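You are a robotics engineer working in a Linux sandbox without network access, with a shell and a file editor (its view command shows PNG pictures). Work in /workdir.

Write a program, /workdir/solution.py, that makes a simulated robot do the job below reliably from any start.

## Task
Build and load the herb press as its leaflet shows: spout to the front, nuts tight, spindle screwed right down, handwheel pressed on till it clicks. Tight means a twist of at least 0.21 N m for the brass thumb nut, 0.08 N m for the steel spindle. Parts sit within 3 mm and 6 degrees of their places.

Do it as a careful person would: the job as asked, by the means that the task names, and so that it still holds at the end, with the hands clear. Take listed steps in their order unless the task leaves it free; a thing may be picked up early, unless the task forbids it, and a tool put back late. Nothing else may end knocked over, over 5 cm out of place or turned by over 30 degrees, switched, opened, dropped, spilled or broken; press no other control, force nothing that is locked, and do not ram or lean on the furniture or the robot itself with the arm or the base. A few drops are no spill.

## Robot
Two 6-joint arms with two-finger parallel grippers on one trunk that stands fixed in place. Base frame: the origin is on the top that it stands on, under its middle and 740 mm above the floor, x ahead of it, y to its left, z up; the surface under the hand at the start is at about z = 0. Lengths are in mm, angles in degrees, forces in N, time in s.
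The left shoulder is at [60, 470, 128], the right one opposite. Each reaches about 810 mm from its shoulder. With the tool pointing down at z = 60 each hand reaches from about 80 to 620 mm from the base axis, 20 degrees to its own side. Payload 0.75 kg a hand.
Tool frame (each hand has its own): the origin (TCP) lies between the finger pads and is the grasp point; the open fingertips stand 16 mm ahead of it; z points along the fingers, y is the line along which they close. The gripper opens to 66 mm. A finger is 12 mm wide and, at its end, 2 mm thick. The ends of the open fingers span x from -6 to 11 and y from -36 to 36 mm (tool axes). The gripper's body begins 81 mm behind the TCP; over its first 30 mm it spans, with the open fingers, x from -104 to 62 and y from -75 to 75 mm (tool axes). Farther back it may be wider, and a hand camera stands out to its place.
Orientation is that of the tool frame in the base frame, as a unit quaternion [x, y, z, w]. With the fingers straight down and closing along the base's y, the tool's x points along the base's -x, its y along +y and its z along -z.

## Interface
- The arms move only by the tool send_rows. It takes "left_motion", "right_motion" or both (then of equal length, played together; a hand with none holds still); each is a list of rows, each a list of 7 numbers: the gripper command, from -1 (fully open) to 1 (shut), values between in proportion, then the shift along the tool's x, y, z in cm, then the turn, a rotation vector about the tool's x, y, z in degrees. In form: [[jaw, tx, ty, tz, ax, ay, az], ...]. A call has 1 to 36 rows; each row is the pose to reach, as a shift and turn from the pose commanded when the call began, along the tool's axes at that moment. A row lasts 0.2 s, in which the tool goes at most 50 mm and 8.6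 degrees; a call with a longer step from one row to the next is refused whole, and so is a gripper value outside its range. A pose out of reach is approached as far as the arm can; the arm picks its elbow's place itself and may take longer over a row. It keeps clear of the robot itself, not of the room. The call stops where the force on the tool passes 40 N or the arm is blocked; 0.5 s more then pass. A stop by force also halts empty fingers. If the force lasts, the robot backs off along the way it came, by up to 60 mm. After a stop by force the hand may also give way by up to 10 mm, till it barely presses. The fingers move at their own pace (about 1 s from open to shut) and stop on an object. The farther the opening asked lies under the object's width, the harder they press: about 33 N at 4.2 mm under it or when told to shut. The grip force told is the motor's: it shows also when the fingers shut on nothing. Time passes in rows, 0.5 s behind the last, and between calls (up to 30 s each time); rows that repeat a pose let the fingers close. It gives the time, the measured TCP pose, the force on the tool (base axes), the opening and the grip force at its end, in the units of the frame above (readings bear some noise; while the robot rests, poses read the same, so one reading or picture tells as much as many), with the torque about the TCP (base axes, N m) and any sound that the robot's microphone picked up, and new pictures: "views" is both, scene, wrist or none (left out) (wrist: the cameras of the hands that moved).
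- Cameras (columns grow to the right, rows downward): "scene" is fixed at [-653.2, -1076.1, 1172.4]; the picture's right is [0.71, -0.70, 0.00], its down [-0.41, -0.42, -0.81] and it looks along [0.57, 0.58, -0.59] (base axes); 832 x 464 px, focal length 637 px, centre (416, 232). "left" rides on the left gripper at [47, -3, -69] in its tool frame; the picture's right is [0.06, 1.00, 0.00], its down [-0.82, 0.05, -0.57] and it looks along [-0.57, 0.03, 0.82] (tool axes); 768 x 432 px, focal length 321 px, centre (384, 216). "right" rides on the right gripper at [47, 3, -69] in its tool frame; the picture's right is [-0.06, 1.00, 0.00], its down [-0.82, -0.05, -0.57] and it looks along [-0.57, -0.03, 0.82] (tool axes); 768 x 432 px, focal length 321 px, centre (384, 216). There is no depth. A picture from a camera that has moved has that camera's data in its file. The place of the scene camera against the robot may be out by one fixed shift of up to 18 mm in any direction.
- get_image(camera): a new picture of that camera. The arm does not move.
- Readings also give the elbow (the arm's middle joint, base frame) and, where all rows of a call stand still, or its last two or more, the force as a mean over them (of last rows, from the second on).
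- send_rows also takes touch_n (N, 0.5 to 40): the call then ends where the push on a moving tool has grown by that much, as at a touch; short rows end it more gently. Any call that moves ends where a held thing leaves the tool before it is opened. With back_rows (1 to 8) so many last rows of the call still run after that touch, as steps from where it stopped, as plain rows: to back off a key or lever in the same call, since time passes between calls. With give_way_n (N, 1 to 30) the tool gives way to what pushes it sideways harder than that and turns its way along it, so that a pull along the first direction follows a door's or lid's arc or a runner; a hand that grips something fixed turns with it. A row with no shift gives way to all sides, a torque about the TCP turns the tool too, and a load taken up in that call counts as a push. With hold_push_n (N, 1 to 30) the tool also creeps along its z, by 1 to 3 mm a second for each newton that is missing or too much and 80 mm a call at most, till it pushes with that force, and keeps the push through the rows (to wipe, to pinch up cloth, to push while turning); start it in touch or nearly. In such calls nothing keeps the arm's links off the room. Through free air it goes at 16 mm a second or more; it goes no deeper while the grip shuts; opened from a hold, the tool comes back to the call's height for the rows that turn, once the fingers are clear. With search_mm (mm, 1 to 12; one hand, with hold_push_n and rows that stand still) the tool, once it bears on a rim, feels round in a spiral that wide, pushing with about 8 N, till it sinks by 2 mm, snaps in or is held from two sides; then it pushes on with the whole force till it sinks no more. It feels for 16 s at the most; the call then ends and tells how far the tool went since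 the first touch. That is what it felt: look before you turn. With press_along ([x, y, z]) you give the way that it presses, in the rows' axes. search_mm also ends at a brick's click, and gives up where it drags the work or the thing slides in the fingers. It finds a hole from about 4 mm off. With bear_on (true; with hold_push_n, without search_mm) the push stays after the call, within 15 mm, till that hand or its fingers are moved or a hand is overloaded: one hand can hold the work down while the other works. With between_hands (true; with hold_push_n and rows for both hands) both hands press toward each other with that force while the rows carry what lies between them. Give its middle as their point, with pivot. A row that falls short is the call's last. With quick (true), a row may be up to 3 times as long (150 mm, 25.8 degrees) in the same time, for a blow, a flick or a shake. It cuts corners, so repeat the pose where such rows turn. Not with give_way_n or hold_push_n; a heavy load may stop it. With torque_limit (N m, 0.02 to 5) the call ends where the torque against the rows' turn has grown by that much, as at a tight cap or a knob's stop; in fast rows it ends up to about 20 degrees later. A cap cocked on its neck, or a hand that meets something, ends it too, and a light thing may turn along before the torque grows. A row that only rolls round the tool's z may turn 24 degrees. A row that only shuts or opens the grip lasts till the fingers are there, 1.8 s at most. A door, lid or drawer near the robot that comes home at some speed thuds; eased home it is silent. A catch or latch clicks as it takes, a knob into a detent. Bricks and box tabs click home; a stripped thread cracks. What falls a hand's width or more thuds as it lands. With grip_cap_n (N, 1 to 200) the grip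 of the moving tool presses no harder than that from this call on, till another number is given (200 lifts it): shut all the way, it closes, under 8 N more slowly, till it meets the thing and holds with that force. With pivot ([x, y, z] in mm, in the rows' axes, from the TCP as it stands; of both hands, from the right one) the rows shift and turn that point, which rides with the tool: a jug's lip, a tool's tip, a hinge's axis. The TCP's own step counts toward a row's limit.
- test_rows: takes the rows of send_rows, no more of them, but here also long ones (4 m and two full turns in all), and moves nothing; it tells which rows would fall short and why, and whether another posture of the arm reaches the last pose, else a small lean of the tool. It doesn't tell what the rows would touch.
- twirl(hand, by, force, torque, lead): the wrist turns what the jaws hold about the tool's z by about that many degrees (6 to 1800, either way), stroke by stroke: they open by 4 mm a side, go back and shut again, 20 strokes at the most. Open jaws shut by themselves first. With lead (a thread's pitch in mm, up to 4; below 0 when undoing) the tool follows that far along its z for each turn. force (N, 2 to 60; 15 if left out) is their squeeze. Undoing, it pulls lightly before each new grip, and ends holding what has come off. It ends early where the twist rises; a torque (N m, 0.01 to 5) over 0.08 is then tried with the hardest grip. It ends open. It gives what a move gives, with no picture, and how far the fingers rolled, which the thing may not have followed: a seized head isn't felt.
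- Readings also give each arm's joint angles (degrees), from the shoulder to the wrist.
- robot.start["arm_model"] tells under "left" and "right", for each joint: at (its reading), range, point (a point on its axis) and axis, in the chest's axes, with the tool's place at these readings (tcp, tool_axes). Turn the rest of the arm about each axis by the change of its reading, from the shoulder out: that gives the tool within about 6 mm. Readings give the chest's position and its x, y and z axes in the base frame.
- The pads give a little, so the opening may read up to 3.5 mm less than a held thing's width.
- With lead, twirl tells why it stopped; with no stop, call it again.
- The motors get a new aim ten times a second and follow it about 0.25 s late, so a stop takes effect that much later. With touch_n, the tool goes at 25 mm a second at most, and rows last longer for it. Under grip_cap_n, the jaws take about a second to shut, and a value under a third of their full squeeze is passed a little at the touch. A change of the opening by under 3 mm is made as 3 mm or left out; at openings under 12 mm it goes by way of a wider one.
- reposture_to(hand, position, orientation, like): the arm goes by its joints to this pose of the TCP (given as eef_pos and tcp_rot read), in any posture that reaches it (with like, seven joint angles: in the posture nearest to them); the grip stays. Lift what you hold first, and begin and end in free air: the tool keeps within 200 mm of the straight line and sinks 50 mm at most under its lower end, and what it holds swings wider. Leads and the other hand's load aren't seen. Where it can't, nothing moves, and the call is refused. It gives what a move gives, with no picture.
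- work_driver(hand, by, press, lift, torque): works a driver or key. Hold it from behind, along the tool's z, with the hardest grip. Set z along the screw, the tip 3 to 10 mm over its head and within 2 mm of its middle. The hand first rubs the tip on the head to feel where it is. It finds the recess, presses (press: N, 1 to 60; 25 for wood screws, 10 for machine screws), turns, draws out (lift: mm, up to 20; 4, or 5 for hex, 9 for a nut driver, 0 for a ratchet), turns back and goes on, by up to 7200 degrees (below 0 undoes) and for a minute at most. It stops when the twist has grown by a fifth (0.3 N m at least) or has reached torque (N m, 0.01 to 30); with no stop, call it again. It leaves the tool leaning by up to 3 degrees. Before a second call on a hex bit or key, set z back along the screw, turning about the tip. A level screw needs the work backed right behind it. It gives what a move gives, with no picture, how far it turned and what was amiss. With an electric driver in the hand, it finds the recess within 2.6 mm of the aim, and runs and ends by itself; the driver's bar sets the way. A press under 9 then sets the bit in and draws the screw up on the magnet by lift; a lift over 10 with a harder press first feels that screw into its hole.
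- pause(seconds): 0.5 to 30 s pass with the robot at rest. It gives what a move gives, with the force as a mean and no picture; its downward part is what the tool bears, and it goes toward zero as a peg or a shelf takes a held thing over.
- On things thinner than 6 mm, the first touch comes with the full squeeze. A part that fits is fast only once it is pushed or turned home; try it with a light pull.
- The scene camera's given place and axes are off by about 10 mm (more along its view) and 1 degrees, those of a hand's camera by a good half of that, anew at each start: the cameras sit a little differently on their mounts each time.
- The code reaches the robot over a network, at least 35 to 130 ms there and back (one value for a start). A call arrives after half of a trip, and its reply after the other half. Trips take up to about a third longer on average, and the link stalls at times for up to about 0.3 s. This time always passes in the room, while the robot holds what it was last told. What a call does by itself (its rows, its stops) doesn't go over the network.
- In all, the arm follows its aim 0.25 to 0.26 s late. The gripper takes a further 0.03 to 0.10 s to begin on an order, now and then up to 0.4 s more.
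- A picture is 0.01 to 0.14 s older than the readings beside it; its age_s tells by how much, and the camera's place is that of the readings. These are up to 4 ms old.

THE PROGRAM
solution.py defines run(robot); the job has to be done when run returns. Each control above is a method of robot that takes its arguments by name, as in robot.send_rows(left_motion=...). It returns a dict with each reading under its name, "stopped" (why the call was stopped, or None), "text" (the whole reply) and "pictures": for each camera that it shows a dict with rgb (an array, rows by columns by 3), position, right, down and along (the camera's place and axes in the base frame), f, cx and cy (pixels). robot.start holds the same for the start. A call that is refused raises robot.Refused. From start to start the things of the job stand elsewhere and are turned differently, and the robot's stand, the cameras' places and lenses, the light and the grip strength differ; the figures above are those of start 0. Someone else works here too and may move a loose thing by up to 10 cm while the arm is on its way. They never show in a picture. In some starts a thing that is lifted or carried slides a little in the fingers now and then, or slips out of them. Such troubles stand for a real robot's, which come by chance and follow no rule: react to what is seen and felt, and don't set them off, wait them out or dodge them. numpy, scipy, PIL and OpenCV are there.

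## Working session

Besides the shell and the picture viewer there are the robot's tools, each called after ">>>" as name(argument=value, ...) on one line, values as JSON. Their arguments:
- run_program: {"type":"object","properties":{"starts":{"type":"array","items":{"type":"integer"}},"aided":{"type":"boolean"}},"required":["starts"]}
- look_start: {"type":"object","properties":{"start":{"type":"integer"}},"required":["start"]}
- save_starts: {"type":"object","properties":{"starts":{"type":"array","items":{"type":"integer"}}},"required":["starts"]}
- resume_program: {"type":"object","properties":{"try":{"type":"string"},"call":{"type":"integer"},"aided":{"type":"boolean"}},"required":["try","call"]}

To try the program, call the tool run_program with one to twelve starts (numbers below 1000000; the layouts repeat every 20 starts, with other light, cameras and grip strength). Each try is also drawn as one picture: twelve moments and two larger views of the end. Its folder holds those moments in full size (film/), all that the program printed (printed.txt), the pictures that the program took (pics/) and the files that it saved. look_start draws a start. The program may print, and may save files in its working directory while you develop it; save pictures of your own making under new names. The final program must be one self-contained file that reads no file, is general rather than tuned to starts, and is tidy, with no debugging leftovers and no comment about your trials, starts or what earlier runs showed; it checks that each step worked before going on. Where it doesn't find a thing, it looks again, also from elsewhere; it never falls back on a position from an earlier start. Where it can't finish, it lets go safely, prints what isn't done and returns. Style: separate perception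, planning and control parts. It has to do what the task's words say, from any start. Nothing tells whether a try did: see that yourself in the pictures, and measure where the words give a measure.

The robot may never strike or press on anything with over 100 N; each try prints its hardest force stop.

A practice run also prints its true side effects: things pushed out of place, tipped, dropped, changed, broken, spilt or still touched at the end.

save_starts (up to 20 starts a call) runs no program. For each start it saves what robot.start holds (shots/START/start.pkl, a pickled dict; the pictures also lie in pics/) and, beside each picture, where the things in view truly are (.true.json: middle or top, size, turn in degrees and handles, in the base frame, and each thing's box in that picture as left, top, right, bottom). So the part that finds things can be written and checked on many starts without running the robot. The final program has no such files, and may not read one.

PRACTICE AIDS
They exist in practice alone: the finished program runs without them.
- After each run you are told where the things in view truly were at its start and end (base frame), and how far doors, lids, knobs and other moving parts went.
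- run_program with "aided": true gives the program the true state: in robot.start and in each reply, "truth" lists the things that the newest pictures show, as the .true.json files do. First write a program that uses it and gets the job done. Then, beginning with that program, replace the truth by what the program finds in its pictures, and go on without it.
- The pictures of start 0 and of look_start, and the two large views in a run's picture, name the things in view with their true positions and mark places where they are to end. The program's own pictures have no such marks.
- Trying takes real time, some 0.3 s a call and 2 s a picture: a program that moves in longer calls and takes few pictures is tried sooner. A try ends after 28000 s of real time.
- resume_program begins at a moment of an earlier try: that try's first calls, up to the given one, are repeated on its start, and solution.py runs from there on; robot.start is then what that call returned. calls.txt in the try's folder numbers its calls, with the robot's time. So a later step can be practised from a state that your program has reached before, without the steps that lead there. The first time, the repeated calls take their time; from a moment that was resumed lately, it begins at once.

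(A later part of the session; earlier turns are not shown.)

```bash
cd /workdir && cat src/d_planning.py src/e_control.py
```

```text
# ======================================================================================
# Planning: which hand takes a part, how, and along which way
# ======================================================================================

def opening(grasp):
    """How far the fingers open to pass a part."""
    return min(grasp.width + 13, FULL_GAP)


def shortfall(value, wanted):
    return max(1 - value / wanted, 0) ** 2


class Obstacles:
    """Points on all that a hand must keep clear of, except one thing."""

    def __init__(self, scene, without=None):
        self.known = np.vstack([body.cloud for body in scene.bodies(without) + POLE])
        self.guessed = scene.table.cloud

    @staticmethod
    def _clearance(body, cloud):
        low, high = body.bounds
        near = cloud[(cloud[:, 2] > low[2] - 30) & (cloud[:, 1] > low[1] - 30) & (cloud[:, 1] < high[1] + 30)]
        near = near[(near[:, 0] > low[0] - 30) & (near[:, 0] < high[0] + 30)]
        return min(body.distance(near).min(), 30) if len(near) else 30

    def cost(self, tool, gap):
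        """How cramped a hand is at this pose; infinite where it would touch something."""
        fingers, palm = Body(finger_shape(round(gap)), tool), Body(PALM, tool)
        of_fingers = self._clearance(fingers, self.known)
        of_palm = min(self._clearance(palm, self.known), palm.bounds[0][2])
        if of_fingers < -0.3 or of_palm < 4 or fingers.bounds[0][2] < 0.5:
            return np.inf
        return (2 * shortfall(of_fingers, 7) + 3 * shortfall(of_palm, 25)
                + shortfall(self._clearance(fingers, self.guessed), 9)
                + shortfall(self._clearance(palm, self.guessed), 20))

    def clearance(self, tool, gap, hold=None):
        """The least distance from a hand, with what it holds, to anything."""
        bodies = [Body(finger_shape(round(gap)), tool), Body(PALM, tool)]
        bodies += [Body(hold.thing.kind.shape, tool @ hold.grip)] if hold else []
        return min(min(self._clearance(body, self.known), self._clearance(body, self.guessed) + 6,
                       body.bounds[0][2]) for body in bodies)


@dataclass
class Move:
    """One carry: an arm takes a thing by a grasp to a goal, which is a stopover unless it is final."""
    arm: object
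    grasp: Grasp
    goal: np.ndarray
    final: bool = True


class Planner:
    """Chooses grasps, stopovers and routes."""

    STOPOVER_COST, MARGIN = 3.0, 20.0

    def __init__(self, scene, arms):
        self.scene, self.arms = scene, arms

    @staticmethod
    def posture_cost(arm, tool, rise, least_slack):
        """How awkward a pose of the tool, and the pose so much above it, are for an arm."""
        if tool[2, 2] > -0.45:
            return np.inf
        slack = min(arm.calibration.slack(shifted(tool, z * UP)) for z in (0, rise))
        if slack < least_slack:
            return np.inf
        q, off_plumb = arm.calibration.rough_joints(tool), np.pi - tilt_of(tool)
        return (1.5 * shortfall(slack, 14) + 0.25 * (q[5] / np.pi) ** 2 + 0.3 * (q[3] / np.pi) ** 2
                + 0.5 * (off_plumb / (25 * DEG)) ** 2 + 80 * tool[2, 1] ** 2)

    def best_twin(self, arm, kind, pose, tool_in_part, gap, obstacles, rise, least_slack=-5):
        """Of the poses that are the same to a part as this one, the handiest: (cost, pose)."""
        options = [(self.posture_cost(arm, pose @ twin @ tool_in_part, rise, least_slack), pose @ twin)
                   for twin in kind.twins]
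        best = np.inf, None
        for cost, option in sorted(options, key=lambda item: item[0]):
            if cost >= best[0]:
                break
            cost += obstacles.cost(option @ tool_in_part, gap)
            if cost < best[0]:
                best = cost, option
        return best

    def _costs(self, kind, pose, obstacles, rise, choices):
        """The cost of each (arm, grasp) for a part at this pose, where it is possible."""
        costs = {}
        for arm, k in choices:
            grasp = kind.grasps[k]
            costs[arm, k], _ = self.best_twin(arm, kind, pose, grasp.pose, opening(grasp), obstacles, rise, 0)
        return {choice: cost for choice, cost in costs.items() if cost < np.inf}

    def _choices(self, kind, most_lean=np.pi):
        return [(arm, k) for arm in self.arms for k, grasp in enumerate(kind.grasps) if abs(grasp.lean) <= most_lean]

    def regrasp(self, thing, most_lean):
        """The handiest way to take hold of a thing where it is."""
        costs = self._costs(thing.kind, thing.pose, Obstacles(self.scene, thing), 12, self._choices(thing.kind, most_lean))
        if not costs:
            raise Trouble(f"no hand reaches the {thing.kind.name}")
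        arm, k = min(costs, key=lambda choice: costs[choice] + abs(thing.kind.grasps[choice[1]].lean) / (2 * DEG))
        return Move(arm, thing.kind.grasps[k], thing.pose)

    def carry(self, thing, goal, rise):
        """The next move that brings a thing toward its goal, and the cost of the whole way."""
        kind, obstacles = thing.kind, Obstacles(self.scene, thing)
        picks = self._costs(kind, thing.pose, obstacles, 15, self._choices(kind))
        places = self._costs(kind, goal, obstacles, rise, self._choices(kind))
        options = [(picks[arm, k] + cost, Move(arm, kind.grasps[k], goal))
                   for (arm, k), cost in places.items() if (arm, k) in picks]
        direct = min([cost for cost, _ in options], default=np.inf)
        if picks and places and direct > min(picks.values()) + min(places.values()) + self.STOPOVER_COST + 0.5:
            options += self._stopovers(thing, obstacles, picks, places)
        if not options:
            raise Trouble(f"no way was found to bring the {kind.name} to its place")
        return min(options, key=lambda option: option[0])

    def _stopovers(self, thing, obstacles, picks, places):
        """Ways by a spot on the table where the part is put down and taken anew."""
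        kind = thing.kind
        picks, places = ({choice: costs[choice] for choice in sorted(costs, key=costs.get)[:30]}
                         for costs in (picks, places))
        turns = [frame(rotation=rot_z(yaw * DEG)) for yaw in range(0, 360, 45)]
        rests = [] if kind is SPINDLE else turns[:1] if kind.round else turns
        if tilt_of(thing.pose) > 0.5 or kind is SPINDLE:
            rests += [turn @ rest for turn in turns for rest in kind.tipped]
        options = []
        for spot in self._free_spots(kind, obstacles, *(min(costs, key=costs.get)[0] for costs in (picks, places))):
            for pose in (shifted(rest, spot - carry(rest, (0, 0, kind.height / 2)) * [1, 1, 0]) for rest in rests):
                down, up = (self._costs(kind, pose, obstacles, 15, costs) for costs in (picks, places))
                if down and up:
                    arm, k = min(down, key=lambda choice: down[choice] + picks[choice])
                    cost = down[arm, k] + picks[arm, k] + min(up[choice] + places[choice] for choice in up)
                    options.append((cost + self.STOPOVER_COST, Move(arm, kind.grasps[k], pose, final=False)))
        return options

    def _free_spots(self, kind, obstacles, *arms, count=5):
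        """A few spots of bare table, apart from each other, that are near to these arms."""
        spots = level_grid((110, -380), (520, 380), 15, 0).reshape(-1, 3)
        room = np.minimum(cKDTree(obstacles.known[:, :2]).query(spots[:, :2])[0],
                          [self.scene.table.room_at(spot) for spot in spots]) - kind.span
        reach = np.max([np.linalg.norm((spots - arm.linkage.shoulder)[:, :2], axis=1) for arm in arms], axis=0)
        cost = np.maximum(reach - 500, 0) / 40 + np.maximum(55 - room, 0) / 25 + np.abs(spots[:, 0] - 250) / 500
        chosen = []
        for spot in spots[room > 10][np.argsort(cost[room > 10])]:
            if len(chosen) < count and all(np.linalg.norm(spot - other) > 40 for other in chosen):
                chosen.append(spot)
        return chosen

    def viewpoint(self, arm, point, distance, slant, heading=None):
        """A handy pose from which a hand's camera sees a point from this far, this much off the vertical."""
        obstacles, options = Obstacles(self.scene), []
        ahead = np.arctan2(*(point - arm.linkage.shoulder)[1::-1])
        for turn, pitch in itertools.product(range(-120, 121, 30) if heading is None else [heading], range(-30, 41, 10)):
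            facing = rot_z(ahead + turn * DEG)
            eye = point + distance * facing @ [-np.sin(slant), 0, np.cos(slant)]
            axes = facing @ rot_y(-pitch * DEG) @ FINGERS_DOWN
            tool = arm.calibration.reachable(frame(eye - axes @ arm.camera.mount[:3, 3], axes))
            aside = carry(inverse(tool @ arm.camera.mount), point)
            aside = np.linalg.norm(aside[:2]) / max(aside[2], 1)
            cost = self.posture_cost(arm, tool, 0, -5) + 6 * aside ** 2 + 0.3 * np.linalg.norm(
                twist_between(arm.pose, tool)[3:])
            if cost < np.inf and aside < 0.45 and obstacles.clearance(tool, arm.gap) > 12:
                options.append((cost, tool))
        return min(options, key=lambda option: option[0])[1] if options else None

    def route(self, arm, tool, hold=None):
        """Postures that take an arm, clear of everything, to a pose of its tool."""
        obstacles = Obstacles(self.scene, hold.thing if hold else None)
        start, goal = arm.q, arm.calibration.posture(tool)
        best = -np.inf, None
        for inward, level in itertools.product((0, 90, -70), (0, 110, 150, 190, 230, 280)):
            way = self._climb(arm, start, level, inward) + self._climb(arm, goal, level, inward)[::-1]
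            margin, least = self._margin(arm, way, obstacles, hold)
            if margin >= 0:
                return way[1:]
            if least > 0 and margin > best[0]:
                best = margin, way[1:]
        if best[1] is None:
            raise Trouble(f"the {arm.side} arm finds no free way")
        return best[1]

    def _climb(self, arm, q, level, inward):
        """Postures from q straight up to a level, and there in toward the shoulder."""
        pose = arm.calibration.pose(q)
        poses = [shifted(pose, rise * UP) for rise in stations(0, max(level - pose[2, 3], 0), 45)]
        if inward:
            poses.append(shifted(poses[-1], inward * unit((arm.linkage.shoulder - pose[:3, 3]) * [1, 1, 0])))
        return [q] + [arm.calibration.posture(pose) for pose in poses[1:]]

    def _margin(self, arm, way, obstacles, hold):
        """By how much a way is clearer than it need be, and its least clearance; near its ends less is asked."""
        postures = [way[0]]
        for a, b in zip(way, way[1:]):
            postures += list(np.linspace(a, b, int(np.abs((b - a) * [5, 5, 5, 2, 2, 1]).max() / 0.17) + 2)[1:])
        poses = np.array([arm.calibration.pose(q) for q in postures])
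        gone = np.r_[0, np.cumsum(np.linalg.norm(np.diff(poses[:, :3, 3], axis=0), axis=1))]
        clear = np.array([obstacles.clearance(pose, arm.gap, hold) for pose in poses])
        wanted = np.minimum(np.minimum(clear[0] + 0.25 * gone, clear[-1] + 0.25 * (gone[-1] - gone)) - 4, self.MARGIN)
        return (clear - wanted).min(), clear.min() - min(clear[0], clear[-1], 2) + 2
# ======================================================================================
# Control: moving a soft arm with friction in its joints
# ======================================================================================

class Arm:
    """One arm. Poses given to it and told by it are true ones, in the frame of the table."""

    ROW_SHIFT, ROW_TURN, ROWS = 48.0, 8.3 * DEG, 20
    SHOULDER = np.eye(6)[1]
    STIFFNESS = np.array([5, 5, 6.5, 1, 1, 0.22]) * 1000 / DEG
    SHAKE = np.array([0.2, 0, 0.42, 0.3, 0.5, 0.35]) * DEG

    def __init__(self, robot, side):
        self.robot, self.side = robot, side
        start = robot.start
        self.linkage = Linkage(np.add(start["chest position"], start["arm_model"][side]["point"][1]))
        self.camera = Camera(side, self.linkage)
        self.calibration = self.camera.calibration
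        self.jaw, self.clicks = -1.0, 0
        self.lead_trim = {True: np.zeros(6), False: np.zeros(6)}
        self._read(start)
        self._guess_aim()

    # ---- readings

    def _read(self, reply):
        self.reply = reply
        angles = np.delete(reply[f"{self.side}_joint angles"], 2) * DEG
        q = angles * ([-1, 1, 1, -1, 1, -1] if self.side == "left" else 1)
        pose = frame(reply[f"{self.side}_eef_pos"], Rotation.from_quat(reply[f"{self.side}_tcp_rot"]).as_matrix())
        weights = np.r_[np.full(3, 1 / 0.08), np.full(3, 1 / (0.06 * DEG))]
        slope = np.vstack([self.linkage.jacobian(q) * weights[:, None], np.eye(6) / (0.035 * DEG)])
        miss = np.r_[twist_between(self.linkage.forward(q), pose) * weights, np.zeros(6)]
        self.q = q + np.linalg.lstsq(slope, miss, rcond=None)[0]
        self.gap = float(reply[f"{self.side}_finger_gap"])

    def _play(self, rows, **options):
        """Plays rows; tells whether they ran to their end."""
        try:
            self._read(self.robot.send_rows(**{f"{self.side}_motion": rows}, **options))
        except self.robot.Refused as refusal:
            raise Trouble(f"a move was refused: {refusal}") from None
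        self.steady = False
        self.clicks += "click" in self.heard or "snap" in self.heard
        return not self.reply["stopped"] and "short by" not in self.heard

    @property
    def pose(self):
        return self.calibration.pose(self.q)

    @property
    def heard(self):
        return self.reply["text"].lower()

    def look(self):
        return Shot(self.robot.get_image(camera=self.side)["pictures"][self.side], self.camera, self.q, self.gap)

    # ---- the motors' aim

    def _lead(self, q, rising):
        """How far the aim has to be ahead of a joint to keep it turning against weight and friction."""
        load = np.hypot(*(self.linkage.forward(q)[:2, 3] - self.linkage.shoulder[:2])) / 490
        sag = np.array([0, 1.15 * load, 0.45, 0, 0, 0])
        friction = np.array([0.11, 0.4 + 0.45 * load, 0.35, 0.14, 0.2, 0.15])
        trim = np.where(rising, self.lead_trim[True], self.lead_trim[False])
        return (np.where(rising, friction, -friction) - sag) * DEG + trim

    def _middle(self, q):
        """The aim at which the joints rest at q with no load on their friction."""
        return q + (self._lead(q, True) + self._lead(q, False)) / 2

    def _trim(self, rising, short):
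        """Learns from joints that fell short; in an outstretched arm, elbow and wrist scatter too much to tell."""
        trust = min(2 * np.sin((self.q[2] - Linkage.CRANK) / 2), 1) ** 2
        short = np.clip(short, -0.4 * DEG, 0.4 * DEG) * [1, 1, trust, 1, trust, 1]
        self.lead_trim[rising] = np.clip(self.lead_trim[rising] + short, -DEG, DEG)

    def _guess_aim(self):
        self.aim, self.aim_known, self.steady = self._middle(self.q), False, False

    def renew_aim(self):
        """After a call that ended early, gives the motors an aim that is known again."""
        if not self.aim_known:
            pose = self.linkage.forward(self.aim)
            try:
                self._read(self.robot.reposture_to(
                    hand=self.side, position=pose[:3, 3].tolist(),
                    orientation=Rotation.from_matrix(pose[:3, :3]).as_quat().tolist(),
                    like=self.reply[f"{self.side}_joint angles"]))
                self.aim_known = True
            except self.robot.Refused:
                pass

    def _steps(self, start, end, pace=1.0):
        """The postures from start to end that are a row's length apart."""
        for count in itertools.count(1):
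            path = np.linspace(start, end, count + 1)
            poses = [self.linkage.forward(q) for q in path]
            twists = np.array([twist_between(a, b) for a, b in zip(poses, poses[1:])])
            if (np.linalg.norm(twists[:, :3], axis=1).max() < pace * self.ROW_SHIFT
                    and np.linalg.norm(twists[:, 3:], axis=1).max() < pace * self.ROW_TURN
                    and np.abs(path[1] - path[0]).max() < 14 * DEG):
                return list(path[1:])

    def send(self, aims, **options):
        """Sends the motors along these aims; tells whether they were all played."""
        aims = [q for a, b in zip([self.aim, *aims], aims) for q in self._steps(a, b)]
        for first in range(0, len(aims), self.ROWS):
            origin, rows = inverse(self.linkage.forward(self.aim)), []
            for aim in aims[first:first + self.ROWS]:
                step = origin @ self.linkage.forward(aim)
                rows.append([self.jaw, *(step[:3, 3] / 10).tolist(), *(rot_log(step[:3, :3]) / DEG).tolist()])
            played, self.aim = self._play(rows, **options), aim
            astray = np.linalg.norm(twist_between(self.linkage.forward(aim), self.linkage.forward(self.q))[:3])
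            if not played or astray > 45 or np.abs(aim - self.q)[3::2].max() > 15 * DEG:
                self._guess_aim()
                return False
        return True

    def follow(self, path, learn=0.5, rest=1, **options):
        """Takes the joints through these readings, with the aim leading each by its friction."""
        aims, aim, last = [], self.aim, self.q
        moved, rising = np.zeros(6, bool), np.zeros(6, bool)
        for q in path:
            turning = np.abs(q - last) > 0.015 * DEG
            rising, moved = np.where(turning, q > last, rising), moved | turning
            aim, last = np.where(turning, q + self._lead(q, rising), aim), np.where(turning, q, last)
            aims.append(aim)
        if not self.send(aims + [aim] * rest, **options):
            return False
        for way in (True, False):
            self._trim(way, learn * (last - self.q) * (moved & (rising == way)))
        return True

    # ---- moves

    def swing(self, postures, pace=0.9):
        """Moves through free air, joint by joint, from posture to posture."""
        self.renew_aim()
        return self.follow([q for a, b in zip([self.q, *postures], postures) for q in self._steps(a, b, pace)], 0.3)

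    def glide(self, pose, step=20.0, learn=0.3, **options):
        """Moves the tool along a straight line."""
        start, twist = self.pose, twist_between(self.pose, pose)
        count = int(max(np.linalg.norm(twist[:3]) / step, np.linalg.norm(twist[3:]) / (5 * DEG))) + 1
        poses = [displaced(start, twist * (k + 1) / count) for k in range(count)]
        return self.follow([self.calibration.posture(p) for p in poses], learn, **options)

    def _nodded(self, q, point, z):
        """The posture q with the shoulder turned so that a point that rides with the tool is at a height."""
        for _ in range(2):
            here = carry(self.calibration.pose(q), point)
            q = q + self.SHOULDER * (z - here[2]) / self.linkage.jacobian(q, here)[2, 1]
        return q

    def height(self, point):
        return carry(self.pose, point)[2]

    def _near(self, pose, point, across, turn):
        """Whether the shoulder alone would bring the tool to a pose, within so many mm and degrees."""
        goal = carry(pose, point)
        there = self.calibration.pose(self._nodded(self.q, point, goal[2]))
        return (np.linalg.norm(carry(there, point) - goal) < across
                and np.linalg.norm(twist_between(there, pose)[3:]) < turn * DEG)

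    def align(self, pose, point, hover, across=0.5, turn=0.6, tries=7):
        """Hovers so that the shoulder alone can bring the tool down to a pose.

        A fading shake leaves the other joints in the middle of their friction, where they stay put on the
        way down. across bounds the error, in mm, of a point that rides with the tool, turn the tool's in degrees.
        """
        pose = self.calibration.reachable(pose, point)
        waiting = self._nodded(self.calibration.joints(pose), point, carry(pose, point)[2] + hover)
        if np.linalg.norm(twist_between(self.pose, self.calibration.pose(waiting))[:3]) > 4:
            self.glide(self.calibration.pose(waiting), step=8)
        for _ in range(tries):
            if (self.steady or across > 1) and self._near(pose, point, across, turn):
                return True
            if not -0.35 * DEG < self.q[1] - waiting[1] < 0.15 * DEG:
                self.follow([np.where(self.SHOULDER, waiting, self.q)], rest=0)
            middle = self._middle(np.where(self.SHOULDER, self.q, waiting))
            self.steady = self.send([middle + swing * self.SHAKE for swing in (-1.5, 1.2, -0.9, 0.65, -0.4, 0.2, 0)])
            for way in (True, False):
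                self._trim(way, 0.55 * (waiting - self.q) * (1 - self.SHOULDER))
        return self._near(pose, point, across, turn)

    def dip(self, point, z, within=0.5, press=5.0):
        """Lowers a point to a height by the shoulder alone; gives how far above it the point stays.

        The motor's aim goes no more than press mm beyond where the arm should come free.
        """
        start = self.height(point)
        if start > z + within:
            raised = np.clip(300 * (self.aim - self._middle(self.q))[2] - 1.5, 0, 6)
            drops = stations(0, max(start - z - 1.5 - raised, 0.3), 2.5)[1:]
            self.follow([self._nodded(self.q, point, start - drop) for drop in drops], learn=0)
        for _ in range(8):
            above = self.height(point) - z
            more = min(above, 2.0, press)
            if above <= within or more < 0.3 or self.thrust > 14:
                break
            press -= more
            self.send([self.aim + self._nodded(self.q, point, self.height(point) - more) - self.q])
        return self.height(point) - z

    def set_gap(self, gap, **options):
        """Opens or shuts the fingers while the arm stands still."""
        self.jaw = float(np.clip(1 - 2 * gap / FULL_GAP, -1, 1))
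        self.send([self.aim] * 2, **options)

    def roll(self, angle, pace, sink=0.0, **options):
        """Works the fingers, then turns the last joint to an angle, at so many degrees a row, while sinking.

        Tells whether the joint got there.
        """
        turn = angle - self.q[5]
        shares = np.linspace(0, 1, int(abs(turn) / (pace * DEG)) + 2)
        rows = [[self.jaw, 0, 0, share * sink / 10, 0, 0, share * turn / DEG] for share in shares]
        played = self._play(rows, **options)
        self.aim = self.linkage.solve(self.linkage.forward(self.aim) @ frame(sink * UP, rot_z(turn)))
        if not played:
            self._guess_aim()
        return played and abs(angle - self.q[5]) < 4 * DEG

    @property
    def twist(self):
        """The torque with which the hand turns what it holds."""
        return -np.dot(self.reply[f"{self.side}_moment"], self.pose[:3, 2])

    @property
    def thrust(self):
        """The force with which the hand presses down."""
        return self.reply[f"{self.side}_force"][2]

    def push(self, force):
        """Winds the motors' aim on so that the tool, which bears on something, presses down by so much harder."""
        self.send([self.aim - force * self.linkage.jacobian(self.q)[2] / self.STIFFNESS] * 2)
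```

```bash
cd /workdir && cat src/f_skills.py src/g_job.py
```

```text
# ======================================================================================
# Control: picking, inserting, screwing and pressing
# ======================================================================================

class Worker:
    """The two arms and what they can do. One works while the other waits at its side."""

    SURVEY = ((130, 230, 270, 0, -6, 0), (240, 240, 280, 0, 0, 0), (340, 260, 280, 0, 5, 0),
              (420, 240, 290, 0, 20, 0), (340, 90, 290, -10, 25, 0), (290, 60, 260, -30, 0, 0),
              (170, 70, 260, -20, 0, 0), (340, 130, 250, -60, 0, -60), (330, 100, 240, -60, 0, 70))
    REST = (270, 450, 270, 0, 0, 0)
    SEARCH_VIEWS = ((260, 30, 0), (260, 30, 45), (260, 30, -45), (330, 40, 0))
    CHECK_VIEWS = ((190, 12, None), (200, 30, 60), (200, 30, -60))
    INSPECTION_RISE, STROKE = 55.0, 160 * DEG
    NEAR_MISSES = ((0, 0), (0, 0), (-1, 0), (1, 0), (0, 1), (0, -1), (-1.4, 1.4), (1.4, -1.4), (1.4, 1.4), (-1.4, -1.4))

    def __init__(self, robot):
        self.arms = [Arm(robot, side) for side in ("left", "right")]
        self.scene = self.planner = self.hold = None
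        self.busy = None

    # ---- getting about

    @staticmethod
    def station(arm, x, y, z, yaw, pitch, roll):
        """A pose of the left tool, mirrored for the right."""
        side = np.sign(arm.linkage.shoulder[1])
        axes = rot_z(side * yaw * DEG) @ rot_y(-pitch * DEG) @ FINGERS_DOWN @ rot_z(side * roll * DEG)
        return frame((x, side * y, z), axes)

    def travel(self, arm, tool):
        if self.busy not in (None, arm):
            self.rest(self.busy)
        self.busy = arm
        if not arm.swing(self.planner.route(arm, tool, self.hold)):
            self.check_hold(arm)
            raise Trouble(f"the {arm.side} arm was stopped: {arm.reply['stopped']}")

    def rest(self, arm):
        self.travel(arm, self.station(arm, *self.REST))
        self.busy = None

    def look(self, arm):
        shot = arm.look()
        self.scene.sight(shot)
        return shot

    # ---- finding things

    def survey(self):
        """Looks over the table with both hands, and finds the base and the parts."""
        shots = {}
        self.arms[1].swing([self.arms[1].calibration.joints(self.station(self.arms[1], *self.REST))])
        for arm in self.arms:
            shots[arm] = []
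            for station in self.SURVEY:
                arm.swing([arm.calibration.joints(self.station(arm, *station))])
                shots[arm].append(arm.look())
            arm.swing([arm.calibration.joints(self.station(arm, *self.REST))])
        self.scene = first_scene([(arm.camera, shots[arm]) for arm in self.arms])
        self.planner = Planner(self.scene, self.arms)

    def nearest_arms(self, point):
        return sorted(self.arms, key=lambda arm: np.linalg.norm(point - arm.linkage.shoulder) - 90 * (arm is self.busy))

    def view(self, arm, point, distance, slant, heading=None):
        """A shot of a point; None if the hand can't get to such a view of it."""
        tool = self.planner.viewpoint(arm, point, distance, slant * DEG, heading)
        if tool is None:
            return None
        self.travel(arm, tool)
        return self.look(arm)

    def search(self, thing):
        """Looks for a thing around where it was last, from more and more places, and then all over the table."""
        scene, kind, spot = self.scene, thing.kind, thing.middle * [1, 1, 0]
        known, shots, found = scene.bodies(thing), [], []
        for arm, (distance, slant, heading) in itertools.product(self.nearest_arms(spot), self.SEARCH_VIEWS):
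            arm.set_gap(FULL_GAP)
            shots += filter(None, [self.view(arm, spot, distance, slant, heading)])
            if len(shots) > 1:
                found = find_things(shots, kind, 1, kind.rests, known, spot[:2] - 170, spot[:2] + 170)
                if found and found[0][0] > 0.4:
                    break
        else:
            for arm, station in itertools.product(self.arms, self.SURVEY[:7]):
                self.travel(arm, self.station(arm, *station))
                shots.append(self.look(arm))
            found = find_things(shots, kind, 1, kind.rests, known)
        if not found:
            raise Trouble(f"the {kind.name} was not found")
        thing.pose, thing.lost = found[0][1].pose, False

    def check_place(self, thing, place):
        """Makes sure, from more sides if need be, that a thing sits at a place."""
        arm, kind, seen = self.busy, thing.kind, None
        wanted = Thing(kind, place)
        thing.pose, thing.lost = place, False
        others = (self.view(arm, wanted.top, *view) for view in self.CHECK_VIEWS)
        for shot in filter(None, itertools.chain([] if kind is PAN else [self.look(arm)], others)):
            if kind in (BAG, DIVIDER):
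                if self.scene.shows_inside(shot, thing):
                    return
                continue
            pose = self.scene.locate(shot, thing, (1.8, 1.8, 1.8), (1, 1, 1 if kind.round else 3))
            if pose is not None:
                seen = Thing(kind, pose)
                turn = np.linalg.norm(twist_between(place, pose)[3:] * [1, 1, not kind.round])
                if np.linalg.norm(seen.top - wanted.top) < 3 and turn < 3.5 * DEG:
                    thing.pose = pose
                    return
        if seen is None:
            raise Lost(thing, "is not in its place")
        thing.pose = seen.pose
        raise Trouble(f"the {kind.name} sits badly")

    # ---- picking

    def approach(self, thing, move, hover):
        """Brings the open fingers to above a thing, looking at it on the way; gives the tool's pose for the grasp."""
        arm, grasp, kind = move.arm, move.grasp, thing.kind
        gap = opening(grasp)
        _, pose = self.planner.best_twin(arm, kind, thing.pose, grasp.pose, gap, Obstacles(self.scene, thing), 12)
        if pose is None:
            raise Trouble(f"the {kind.name} can't be reached")
        thing.pose, tool = pose, pose @ grasp.pose
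        depth = thing.body.bounds[1][2] - Body(finger_shape(round(gap)), tool).bounds[0][2]
        arm.set_gap(gap)
        self.travel(arm, shifted(tool, (depth + 28) * UP))
        for shift in ((3, 3, 1.5), (1, 1, 0.8)):
            upright = kind.round and abs(thing.pose[2, 2]) > 0.95
            seen = self.scene.locate(self.look(arm), thing, shift, (0.2, 0.2, 0.1 if upright else 1.5 * shift[0]))
            if seen is None:
                raise Lost(thing, "is not where it was")
            thing.pose, tool = seen, seen @ grasp.pose
            arm.align(shifted(tool, depth * UP), FINGERTIPS, hover, across=1.8, turn=1.5, tries=3)
        return tool

    def pick(self, thing, move):
        arm, grasp = move.arm, move.grasp
        tool = self.approach(thing, move, 5)
        arm.align(tool, FINGERTIPS, 4, across=0.6 if thing.kind in (NUT, SPINDLE) else 1.2, turn=0.7, tries=5)
        short = arm.dip(FINGERTIPS, carry(tool, FINGERTIPS)[2])
        hold = Hold(thing, grasp, arm.pose)
        if short > 3 or not self._shut_on(arm, grasp):
            arm.set_gap(opening(grasp))
            self.withdraw(arm, thing)
            raise Lost(thing, "was missed by the fingers")
        self.hold = hold

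    @staticmethod
    def _shut_on(arm, grasp):
        arm.set_gap(0)
        return -4.5 < arm.gap - grasp.width < 3

    def lift(self, arm):
        """Draws the held thing up, clear of whatever peg or hole it stood on, and sees how it sits."""
        arm.glide(shifted(arm.pose, (self.hold.thing.kind.seat + 18) * UP), step=12)
        self.watch_hold(arm)

    def check_hold(self, arm):
        """Makes sure that what the hand held is still in it."""
        hold = self.hold
        if hold is not None:
            hold.thing.pose = arm.pose @ hold.grip
            if arm.gap < max(hold.grasp.width - 6, 0.8) or "left the tool" in arm.heard:
                self.hold = None
                raise Lost(hold.thing, "slipped from the fingers")

    # ---- placing

    def bring(self, arm, goal, entry):
        """Carries the held thing to above its goal; gives the twin of the goal that it faces."""
        hold = self.hold
        _, goal = self.planner.best_twin(arm, hold.thing.kind, goal, inverse(hold.grip), opening(hold.grasp),
                                         Obstacles(self.scene, hold.thing), entry + 4 - goal[2, 3])
        if goal is None:
            raise Trouble(f"the {hold.thing.kind.name} can't be brought to its place as it is held")
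        self.travel(arm, hold.tool_for(shifted(goal, (entry + self.INSPECTION_RISE - goal[2, 3]) * UP)))
        return goal

    def watch_hold(self, arm):
        self.check_hold(arm)
        self.hold.measure(self.look(arm))

    def steer(self, arm, pose, across=0.5):
        """Brings the held thing to just above a pose, from where it can dip down to it."""
        hold = self.hold
        turn = max(across, 0.35 if hold.thing.kind is BEAM else 0.7)
        arm.align(hold.tool_for(pose), hold.foot, 4.5, across, turn)
        self.check_hold(arm)

    def lower(self, arm, goal):
        """Lowers the held thing straight down to a goal; tells whether it got there."""
        hold = self.hold
        while True:
            level = max(goal[2, 3], arm.height(hold.foot) - 20)
            if arm.height(hold.foot) > level + 6:
                arm.glide(hold.tool_for(shifted(goal, (level + 2 - goal[2, 3]) * UP)), step=4, learn=0)
            short = arm.dip(hold.foot, level, within=0.5 if level == goal[2, 3] else 4)
            self.check_hold(arm)
            if short > 4 or level == goal[2, 3]:
                return short < 2.2

    def insert(self, arm, goal, entry):
        """Finds the way into a fit from above it, and lowers the held thing to its goal."""
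        for attempt, miss in enumerate(self.NEAR_MISSES):
            mouth = shifted(goal, (*miss, entry - 1 - goal[2, 3]))
            if attempt % 2 == 0:
                self.inspect(arm, mouth)
            self.steer(arm, mouth, 2.0)
            if self.hold.seems_to_have_slid(self.look(arm)):
                self.inspect(arm, mouth)
            self.steer(arm, mouth)
            inside = max(entry - 6, goal[2, 3])
            if arm.dip(self.hold.foot, inside) < 2.2 and (inside == goal[2, 3] or self.lower(arm, goal)):
                return
            arm.glide(self.hold.tool_for(shifted(mouth, 8 * UP)), step=8)
        raise Trouble(f"the {self.hold.thing.kind.name} does not go into its place")

    def inspect(self, arm, mouth):
        """Looks at the held thing from so high up that what it goes into isn't behind it in the picture."""
        if arm.height(self.hold.foot) < mouth[2, 3] + self.INSPECTION_RISE - 15:
            arm.glide(self.hold.tool_for(shifted(mouth, self.INSPECTION_RISE * UP)))
        self.watch_hold(arm)

    def let_go(self, arm):
        """Opens the fingers and draws the hand back."""
        hold, self.hold = self.hold, None
        hold.thing.pose = arm.pose @ hold.grip
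        arm.set_gap(min(hold.grasp.width + 9, FULL_GAP))
        self.withdraw(arm, hold.thing)

    def withdraw(self, arm, thing):
        depth = thing.body.bounds[1][2] - Body(finger_shape(round(arm.gap)), arm.pose).bounds[0][2]
        if thing.kind is PILLAR and thing.pose[2, 3] > 6:
            depth += ROD_TOP - BEAM_TOP + 18
        arm.renew_aim()
        arm.glide(shifted(arm.pose, (max(depth, 0) + 22) * UP), step=8)

    def put_down(self, arm, goal):
        """Stands the held thing on the table."""
        thing = self.hold.thing
        goal = self.bring(arm, goal, goal[2, 3])
        self.watch_hold(arm)
        self.steer(arm, goal, 2.0)
        arm.dip(self.hold.foot, goal[2, 3] - 1.5, press=3)
        self.let_go(arm)
        thing.pose = goal

    def empty_hands(self):
        """Puts back where it came from what a hand still holds."""
        if self.hold is not None:
            arm, thing, origin = self.busy, self.hold.thing, self.hold.origin
            entry = origin[2, 3] + thing.kind.seat
            self.watch_hold(arm)
            self.insert(arm, self.bring(arm, origin, entry), entry)
            self.let_go(arm)

    def stand_clear(self):
        """Lets go of what is still held, once it bears on something, and takes the hands to the sides."""
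        try:
            self.empty_hands()
        except Trouble:
            if self.hold is not None:
                arm = self.busy
                while arm.height(self.hold.foot) > 0 and arm.dip(self.hold.foot, arm.height(self.hold.foot) - 8, 3) < 4:
                    pass
                self.let_go(arm)
        if self.busy is not None:
            self.rest(self.busy)

    # ---- screwing and pressing

    def screw(self, thing, pitch, twist):
        """Runs a thing down its thread, stroke by stroke, till it has taken this twist in two grips running."""
        move = self.planner.regrasp(thing, 9 * DEG)
        arm, sink, tight = move.arm, pitch * self.STROKE / np.pi, 0
        self.pick(thing, move)
        self.hold = None
        for _ in range(30):
            if tight or not arm.roll(self.STROKE, 10, sink, torque_limit=0.1):
                tight = tight + 1 if self._tighten(arm, twist) else 0
            else:
                thing.pose = shifted(thing.pose, -sink * UP)
            arm.set_gap(move.grasp.width + 11)
            if tight == 2 or not self._regrip(arm, thing, move.grasp):
                break
        arm.set_gap(move.grasp.width + 11)
        self.withdraw(arm, thing)
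        if tight < 2:
            raise Trouble(f"the {thing.kind.name} is not tight")

    def _regrip(self, arm, thing, grasp):
        """Turns the open fingers back round a thing and shuts them on it where it now is; tells whether they hold it."""
        arm.renew_aim()
        if not arm.roll(-self.STROKE, 22):
            return False
        seen = self.scene.locate(self.look(arm), thing, (0.4, 0.4, 1.5), (0.1, 0.1, 0.1))
        if seen is not None:
            thing.pose = shifted(thing.pose, (seen[2, 3] - thing.pose[2, 3]) * UP)
        pinch, goal = carry(inverse(grasp.pose), grasp.pinch), carry(thing.pose, grasp.pinch)
        miss = goal - carry(arm.pose, pinch)
        if np.linalg.norm(miss[:2]) > 2.2 or miss[2] > 2.2:
            arm.align(shifted(arm.pose, miss), pinch, 1.5, across=1.0, turn=1.5, tries=3)
        arm.dip(pinch, goal[2], within=1.2, press=2)
        return self._shut_on(arm, grasp) and np.linalg.norm((goal - carry(arm.pose, pinch))[:2]) < 4.5

    def _tighten(self, arm, twist):
        """Turns on by small steps; tells whether the twist came to well above the one asked."""
        enough, last, most, slipping = max(twist + 0.06, 0.18), 0.0, 0.0, 0
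        for count in range(14):
            if most > twist + 0.11 or slipping > 2 or (count > 6 and most < 0.11) or arm.q[5] > self.STROKE + 6 * DEG:
                break
            arm.roll(arm.q[5] + 3.5 * DEG, 4)
            last, mean = arm.twist, (last + arm.twist) / 2
            slipping = slipping + 1 if most > max(mean, enough) else 0
            most = max(most, mean)
        return most > enough

    def press(self, thing):
        """Pushes on a thing's top with shut fingers, harder and harder, till it clicks."""
        move = self.planner.regrasp(thing, 17 * DEG)
        arm, axes = move.arm, self.approach(thing, move, 14)[:3, :3]
        tip = np.array([3.4 - 4 * np.sign(axes[2, 0]), 0, FINGERTIP])
        clicks = arm.clicks
        arm.set_gap(0)
        arm.align(frame(thing.top - axes @ tip, axes), tip, 8, across=1.0, turn=1.5)
        arm.dip(tip, thing.top[2] - 2, press=3)
        touching = arm.aim
        for _ in range(12):
            if arm.clicks > clicks or arm.thrust > 34 or arm.reply["stopped"]:
                break
            arm.push(np.clip((38 - arm.thrust) / 4, 1.5, 5))
        arm.send([touching])
        self.withdraw(arm, thing)
        if arm.clicks == clicks:
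            raise Trouble(f"the {thing.kind.name} does not click")
# ======================================================================================
# The job
# ======================================================================================

TRIES = 12


def place_of(scene, step, height=None):
    """Where a step's part is to sit, or to be at a height: on the base's axes, centred on the part that takes it."""
    pose = scene.base @ frame((*step.place[:2], height or step.place[2]))
    if step.on is not None:
        under = scene.in_press(step.on)
        pose[:2, 3] = (under.top if under.kind in (CYLINDER, SPINDLE) else under.pose[:3, 3])[:2]
    return pose


def take_part(worker, things, goal, rise):
    """Takes up the handiest of these things so that it can reach a goal, by a stopover if need be."""
    for _ in range(4):
        plans = [(*worker.planner.carry(thing, goal, rise), thing) for thing in things]
        _, move, thing = min(plans, key=lambda plan: plan[0])
        worker.pick(thing, move)
        worker.lift(move.arm)
        if move.final:
            return move.arm, thing
        worker.put_down(move.arm, move.goal)
        things = [thing]
    raise Trouble(f"the {things[0].kind.name} can't be taken so that it reaches its place")


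def part_already_set(worker, step):
    """Looks for any lost part of a step's kind; gives the part that is in the step's place already, if there is one."""
    for thing in worker.scene.loose(step.kind):
        highest = step.release if step.twist else step.place[2]
        place = place_of(worker.scene, step, np.clip(thing.pose[2, 3], step.place[2], highest))
        if np.linalg.norm((thing.middle - place[:3, 3])[:2]) < 40:
            with contextlib.suppress(Trouble):
                worker.check_place(thing, place)
                return thing
        if thing.lost:
            worker.search(thing)
    return None


def set_part(worker, step):
    """Sets a step's part into its place, or onto the start of its thread; gives the part."""
    goal = place_of(worker.scene, step, step.release)
    arm, thing = take_part(worker, worker.scene.loose(step.kind), goal, step.entry + 6 - goal[2, 3])
    worker.insert(arm, worker.bring(arm, goal, step.entry), step.entry)
    worker.let_go(arm)
    worker.check_place(thing, goal if step.twist else place_of(worker.scene, step))
    return thing


def fit_part(worker, step):
    thing = part_already_set(worker, step) or set_part(worker, step)
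    if step.twist or step.kind is HANDWHEEL:
        if step.twist:
            worker.screw(thing, step.pitch, step.twist)
        else:
            worker.press(thing)
        worker.check_place(thing, place_of(worker.scene, step))
    worker.scene.fitted.append(thing)


def persist(action, worker, *arguments):
    """Does something, and begins it anew with empty hands whenever it goes wrong, up to a limit."""
    for left in reversed(range(TRIES)):
        try:
            worker.empty_hands()
            return action(worker, *arguments)
        except Trouble as trouble:
            if not left:
                raise
            print(f"Trying again: {trouble}.")


def run(robot):
    worker, steps = Worker(robot), list(LEAFLET)
    try:
        persist(Worker.survey, worker)
        while steps:
            persist(fit_part, worker, steps[0])
            del steps[0]
        print("The press is built and loaded.")
    except Trouble as trouble:
        print(f"Stopped: {trouble}. Not done: {', '.join(step.kind.name for step in steps)}.")
    try:
        worker.stand_clear()
    except Trouble as trouble:
        print(f"The hands could not be taken to the sides: {trouble}.")
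```

```bash
cd /workdir && cat dev/logs.py dev/x_log.py dev/x_state.py dev/x_drop.py dev/sm.sh dev/det3.py dev/ed.py; ls runs/034_start21 | head -30; ls runs | tail -12
```

```text
from core import *
KN={k.name:k for k in KIT}
def loadlog(run):
    P,B=pickle.load(open(f'runs/{run}/log.pkl','rb'));return P,B
class LV(Shot):
    def __init__(s,p):
        View.__init__(s,dict(rgb=cv2.imdecode(p['jpg'],1)[:,:,::-1],f=p['f'],cx=384,cy=216),p['tool']@p['mount'],[Body(finger_shape(round(p['gap'])),p['tool'])])
        s.tool=p['tool'];s.camera=type('C',(),dict(wood=p['wood']));s.p=p
    def doubt(s,pt): return spread(.5,.1)
def tpose(t,B):
    n=t['name'].split()[-1];c=np.array(t['centre'],float);y=t['yaw']*DEG;k=[k for k in KIT if k.name.split()[-1]==n][0]
    c[2]-=k.height/2;R=rot_z(y+(np.pi/2 if n in('pan','crossbeam') else 0))
    if n=='pan': c+=R[:,0]*10.5
    return frame(c+B[:3,3]-[350,round(B[1,3]/50)*50,0],R)
def zoom(v,c,size,bodies=(),out=380,text='',blockers=()):
    p,d=v.project(c);s=size*v.focal/d;z=out/s
    im=cv2.warpAffine(v.rgb[:,:,::-1],np.array([[1/z,0,p[0]-s/2],[0,1/z,p[1]-s/2]]),(out,out),flags=cv2.INTER_CUBIC|cv2.WARP_INVERSE_MAP)
    if len(bodies):
        e=outline(v,bodies,blockers)
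        for q,t in zip(e.pixels,e.tints):cv2.circle(im,tuple(((q-p+s/2)*z*8).astype(int)),7,(0,255,0) if t.any() else (255,0,255),-1,cv2.LINE_AA,3)
    im=im[::-1,::-1].copy();cv2.putText(im,text,(4,14),0,.5,(0,0,255),1,cv2.LINE_AA);return im
if __name__=='__main__':
    # run  pic:kind[:t|n|b] ...   t=truth overlay, n=none, b=believed
    ims=[];P,B=loadlog(sys.argv[1])
    for a in sys.argv[2:]:
        if '_start' in a: P,B=loadlog(a);continue
        i,n,m,*sz=(a+':b').split(':')[:4] if a.count(':')<2 else a.split(':');p=P[int(i)];v=LV(p);k=[k for k in KIT if n in k.name][0]
        if m=='t' or (m=='n' and p['truth']): C=[tpose(t,B) for t in p['truth'] if t['name'].split()[-1]==k.name.split()[-1]]
        else: C=[T for nm,T in p['things'] if nm==k.name]
        T=min(C,key=lambda T:np.linalg.norm(T[:3,3]-v.tool[:3,3]))
        ims.append(zoom(v,carry(T,(0,0,k.face*.8)),float(sz[0]) if sz and sz[0]!='b' else k.radius*2.9,[] if m=='n' else [Body(k.shape,T)],text=a))
    grid(ims,4)
import pickle,time,traceback
_run=run
_L=open('trace.txt','w',buffering=1);_N=[0];_S={}
def _say(*a,**k): print(*a,file=_L,**k)
def _f(a,n=1): return '['+' '.join(f'{x:.{n}f}' for x in np.ravel(a))+']'
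def _ps(P): return _f(P[:3,3]-_S.get('b',0))+_f(np.r_[P[0,2],P[1,2],yaw_of(P)]/DEG)
class _Robot:
    def __init__(s,r): s._r=r;s.start=r.start;s.Refused=r.Refused
    def __getattr__(s,n):
        f=getattr(s._r,n)
        def g(**k):
            _N[0]+=1;r=f(**k);_S['clock']=r.get('clock') or _S.get('clock')
            if 'truth' in r and n=='get_image':_S['truth']=r['truth']
            t=r['text']
            if n in('twirl',) or r.get('stopped') or 'short by' in t or any(w in t.lower() for w in('click','snap','thud','crack','sound','heard')):
                _say(f'   #{_N[0]} {n}',{a:b for a,b in k.items() if 'motion' not in a},'STOP' if r.get('stopped') else '',' | '.join(l for l in t.split('\n') if not l.startswith(('left_','right_','chest','clock')) and 'joints allow' not in l)[:700])
            return r
        return g
def _wrap(cls,name,after,before=None):
    f=getattr(cls,name)
    def g(*a,**k):
        if before: before(*a,**k)
        r=f(*a,**k)
        if after: after(r,*a,**k)
        return r
    setattr(cls,name,g)
def _wrapf(name,after,before=None):
    f=globals()[name]
    def g(*a,**k):
        if before: before(*a,**k)
        r=f(*a,**k)
        if after: after(r,*a,**k)
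        return r
    globals()[name]=g
_P=[];_fits=[]
def _tr(th):
    T=[t for t in _S.get('truth',[]) if t['name'].split()[-1]==th.kind.name.split()[-1]]
    if not T: return ''
    c=th.middle-(th.pose[:3,0]*10.5 if th.kind is PAN else 0);t=min(T,key=lambda t:np.linalg.norm(c-t['centre']))
    b=_S['b'];B=np.array([350,round(b[1]/50)*50,0])
    return f" err{_f(c-b-(t['centre']-B))} true{_f(t['centre']-B,0)} tilt {t['tilt']}"+('' if th.kind.round else f" yaw {t['yaw']}")
def _looked(r,arm):
    r.id=len(_P);_P.append(dict(n=_N[0],side=arm.side,q=r.q,gap=r.gap,f=r.focal,jpg=cv2.imencode('.jpg',r.rgb[:,:,::-1],[1,97,cv2.IMWRITE_JPEG_SAMPLING_FACTOR,cv2.IMWRITE_JPEG_SAMPLING_FACTOR_444])[1],shot=r,truth=_S.get('truth')))
    if len(_P)>44:
        _keep(_P[-4])
def _keep(p):
    s=p.pop('shot',None)
    if s is not None: p.update(tool=s.tool,mount=s.camera.mount,wood=s.camera.wood)
def _scene(r,*a):
    _S['b']=r.base[:3,3].copy();_S['scene']=r;_say('base',_f(r.base[:3,3]),_f(yaw_of(r.base)/DEG))
    pickle.dump((r.base,[(t.kind.name,t.pose) for t in r.things],r.table.__dict__),open('scene.pkl','wb'))
    for t in r.things:_say('  ',t.kind.name,_ps(t.pose))
def _note(shot):
    if 'scene' in _S and hasattr(shot,'id'):_P[shot.id]['things']=[(t.kind.name,t.pose.copy()) for t in _S['scene'].things]
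def _sc():
    s=' '.join(f'{f.score:.2f}/{f.count}' for f in _fits[-3:]);_fits.clear();return s
_wrap(Arm,'look',_looked);_wrapf('first_scene',_scene);_wrapf('fit_bodies',lambda r,*a,**k:_fits.append(r))
_wrap(Scene,'sight',lambda r,s,shot:(_note(shot),_say(f'  #{_N[0]} pic{shot.id}',_sc(),_f(twist_between(_S['t0'],shot.tool)[:3]) if r else '',end='')),lambda s,shot:(_S.update(t0=shot.tool),_fits.clear()))
_wrap(Scene,'locate',lambda r,s,shot,th,*a,**k:_say('     locate',th.kind.name,_sc(),None if r is None else _ps(r)+_tr(Thing(th.kind,r))))
_wrap(Hold,'measure',lambda r,h,shot:(_note(shot),_say('     hold',r,_sc(),_f(twist_between(inverse(h.grasp.pose),h.grip)*[1,1,1,57,57,57]),_ps(h.thing.pose),_tr(h.thing))))
_wrap(Hold,'seems_to_have_slid',lambda r,h,shot:(_note(shot),_say('     slid?',r,_sc(),_tr(Thing(h.thing.kind,shot.tool@h.grip)))))
_wrap(Worker,'pick',lambda r,w,th,m:_say(f'  #{_N[0]} gripped gap {m.arm.gap}',m.arm.reply[m.arm.side+'_grip_force'],_f(twist_between(inverse(w.hold.grasp.pose),w.hold.grip)*[1,1,1,57,57,57])),lambda w,th,m:_say(f'#{_N[0]} t={_S.get("clock")} PICK',th.kind.name,m.arm.side,round(m.grasp.lean/DEG),m.final,_ps(th.pose)))
def _al(r,arm,pose,point,*a,**k):
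    now=arm.calibration.pose(arm._nodded(arm.q,point,carry(pose,point)[2]));_S['al']=carry(pose,point)
    _say(f'  #{_N[0]} align',r,'off',_f(np.r_[carry(now,point)-carry(pose,point),twist_between(pose,now)[3:]/DEG]),f'h{arm.height(point)-carry(pose,point)[2]:.1f}',_f(arm.q/DEG,0) if k.get('tries',8)==3 or a[1:2]==(2.0,) else '')
_wrap(Arm,'align',_al)
_wrap(Arm,'dip',lambda r,arm,point,z,*a,**k:_say(f'  #{_N[0]} dip to {z:.1f} short {r:.1f} xy',_f((carry(arm.pose,point)-_S['al'])[:2]),'F',arm.reply[arm.side+'_force']))
_A=[]
_wrap(Arm,'send',lambda r,arm,aims,**k:_A.append((_N[0],arm.side,_S['pre'],np.array(aims),arm.q.copy(),r)),lambda arm,aims,**k:_S.update(pre=(arm.aim.copy(),arm.q.copy())))
_wrap(Arm,'push',lambda r,arm,*a,**k:_say(f'     #{_N[0]} push',_ps(arm.pose),'F',arm.reply[arm.side+'_force']))
_wrap(Arm,'roll',lambda r,arm,a,pace,*b,**k:_say(f' {arm.q[5]/DEG:.0f}:{arm.twist:.2f}',end='') if pace<5 else pace<20 and _say(f'  #{_N[0]} stroke',r,f'{arm.q[5]/DEG:.0f} {arm.twist:.2f} gap {arm.gap}',_f(arm.pose[:3,3]-_S['b']),'F',arm.reply[arm.side+'_force']))
_wrapf('find_things',lambda r,sh,k,*a:'scene' in _S and _say('  find',len(sh),[(round(s,2),_ps(t.pose),_tr(t)) for s,t in r]))
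_wrapf('fit_part',None,lambda w,st:_say(f'==== #{_N[0]} t={_S.get("clock")}',st.kind.name))
def _inside(r,s,shot,th):
    p=Tube(16,th.kind.face,th.kind.face+.1).surface(3)+th.pose[:3,3];p=p[shot.sees(p,s.blockers(shot,th.middle,th))];t=shot.tones(p) if len(p) else np.zeros((1,3))
    _say('     inside',r,len(p),_f(np.median(t,0),2),_f([likeness(t,(*k.tone[:2],(-9,9))).mean() for k in(SIEVE,BAG,DIVIDER)],2),_tr(th))
_wrap(Scene,'shows_inside',_inside)
_wrap(Worker,'screw',lambda r,w,th,*a:_say(),lambda w,th,*a:_say(f'#{_N[0]} SCREW'))
_wrap(Worker,'_tighten',lambda r,*a:_say(' tight',r))
_wrap(Worker,'check_place',lambda r,w,th,p:_say('     CHECKED',_f(th.top-Thing(th.kind,p).top),_tr(th)))
_ti=Trouble.__init__
def _tinit(s,*a): _ti(s,*a);_say(f'  #{_N[0]} TROUBLE',*a)
Trouble.__init__=_tinit
def run(robot):
    t0=time.time()
    try: _run(_Robot(robot))
    except Exception: _say(traceback.format_exc());print(traceback.format_exc().split(chr(10))[-2])
    for p in _P:_keep(p)
    pickle.dump(_A,open('aims.pkl','wb'))
    pickle.dump((_P,_S['scene'].base if 'scene' in _S else None),open('log.pkl','wb'));_say('end',_N[0],_S['clock'],round(time.time()-t0),round(time.process_time()))
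import io,types
_G=globals()
def _named():
    d={('g',k):v for k,v in _G.items() if isinstance(v,(type,Kind,Shape)) and getattr(v,'__module__',None)==Kind.__module__}
    for k,v in list(_G.items()):
        if isinstance(v,Kind):
            d['s',k]=v.shape
            for i,g in enumerate(v.grasps): d['gr',k,i]=g
    for i,s in enumerate(LEAFLET): d['st',i]=s
    return d
def _save(name,obj):
    ids={id(v):k for k,v in _named().items()}
    class P(pickle.Pickler):
        def persistent_id(s,o):
            if isinstance(o,_Robot): return 'robot'
            if isinstance(o,np.ndarray) and o.dtype==np.uint8 and o.size>300000: return 'none'
            return ids.get(id(o))
    P(open(name,'wb')).dump((obj,_S['b']))
def _load(name,robot):
    d=_named();d['robot']=robot;d['none']=None
    class U(pickle.Unpickler):
        def persistent_load(s,k): return d[k]
    obj,_S['b']=U(open(name,'rb')).load();_S.setdefault('clock',0);_S['al']=np.zeros(3)
    return obj
_wrapf('fit_part',None,lambda w,st:_save(f'state{_N[0]}.pkl',w))
import random
_DROP=[None]
_pl=Arm._play
def _play(s,rows,**k):
    if _DROP[0] is not None and len(rows)>2:
        n,gap=_DROP[0];_DROP[0]=None;n=min(n,len(rows)-2);s.jaw=float(np.clip(1-2*gap/66,-1,1))
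        for r in rows[n:]: r[0]=s.jaw
        _say('   drop at row',n,'of',len(rows))
    return _pl(s,rows,**k)
Arm._play=_play
def _run(R):
    w=Worker(R);w.survey();random.seed(int(w.scene.things[0].pose[0,3]));done=[]
    for st in [LEAFLET[i] for i in (10,11,7,8,13,6,2,1,4,3,12,9,10,11,13,6,2)]:
        try:
            L=[t for t in w.scene.loose(st.kind) if not t.lost and tilt_of(t.pose)<.2 and np.linalg.norm(t.middle[:2]-w.scene.base[:2,3])>110];L=[t for t in L if t not in done] or L
            if not L: continue
            goal=place_of(w.scene,Step(st.kind,st.place,st.entry),st.release);_say('====',st.kind.name)
            arm,th=take_part(w,L,goal,st.entry+6-goal[2,3]);done.append(th);_DROP[0]=random.randint(0,3),w.hold.grasp.width+12
            try: w.bring(arm,goal,st.entry)
            except Trouble: pass
            w.hold=None;th.lost=True;_say('   LOST at',_ps(th.pose));R.pause(seconds=2)
            try: w.search(th)
            except Trouble: pass
            _say('   LANDED',_tr(th))
        except Trouble: w.hold=None
#!/bin/bash
# sm.sh RUN : anomalies only
grep -E "^====|TROUBLE|STOP|heard|None|align False|inside|CHECKED|find|^end|Trace|Error|hold False|slid\? True|tight" /workdir/runs/$1/trace.txt | sed -E "s/ +/ /g; s/pic([0-9]+) [0-9.]+\/[0-9]+( \[[^]]*\])?/p\1/; s/; the commanded pose is now the measured one//; s/\[0.0 0.0 /[0 0 /; s/stops so far[^|]*\| //; s/stopped in //; s/ true\[[^]]*\]//; s/send_rows //; s/-?[0-9]+:(-?[0-9.]+)/\1/g; s/\{'torque_limit': 0.1\} STOP row [0-9]+ \([a-z]+ hand\): the torque grew by the amount asked/tq/" | awk '/^====/{printf "\n"} {printf "%s;", $0}' | cut -c1-${2:-900}; echo
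from logs import *
# survey finder on full logs: the first 18 shots
for r in sys.argv[1:]:
    P,B=loadlog(r);shots=[LV(p) for p in P[:18]];T={}
    for p in P[:18]:
        for t in p['truth'] or []: T[t['name'],tuple(t['centre'])]=t
    known=base_bodies(B);o=[]
    for kind,count in Counter(KIT).items():
        rests=[frame(kind.level*UP),*kind.tipped*(kind is SPINDLE)]
        F=find_things(shots,kind,count+1,rests,known);known=known+[t.body for _,t in F[:count]]
        C=[np.array(t['centre'])+B[:3,3]-[350,round(B[1,3]/50)*50,0] for t in T.values() if t['name'].split()[-1]==kind.name.split()[-1]]
        o.append(kind.name.split()[-1][:4]+' '+','.join(f'{s:.2f}/{min(np.linalg.norm(t.middle-(t.pose[:3,0]*10.5 if kind is PAN else 0)-c) for c in C+[999]):.0f}' for s,t in F))
    print(r,*o,sep=' | ',flush=True)
def sub(p,*pairs):
    import glob
    p=glob.glob('/workdir/src/'+p+'*')[0] if '/' not in p else p
    s=open(p).read()
    for a,b in zip(pairs[::2],pairs[1::2]):
        if isinstance(a,tuple):
            i=s.index(a[0]);j=s.index(a[1],i+1) if a[1] else len(s);s=s[:i]+b+s[j:]
        else:
            assert a in s,(p,a)
            s=s.replace(a,b)
    open(p,'w').write(s)
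aims.pkl
calls.txt
film
film.png
log.pkl
pics
printed.txt
scene.pkl
solution.py
trace.txt
032_start15
032_start2
032_start3
032_start4
032_start5
032_start7
032_start8
032_start9
033_start20
033_start23
034_start21
034_start28
```

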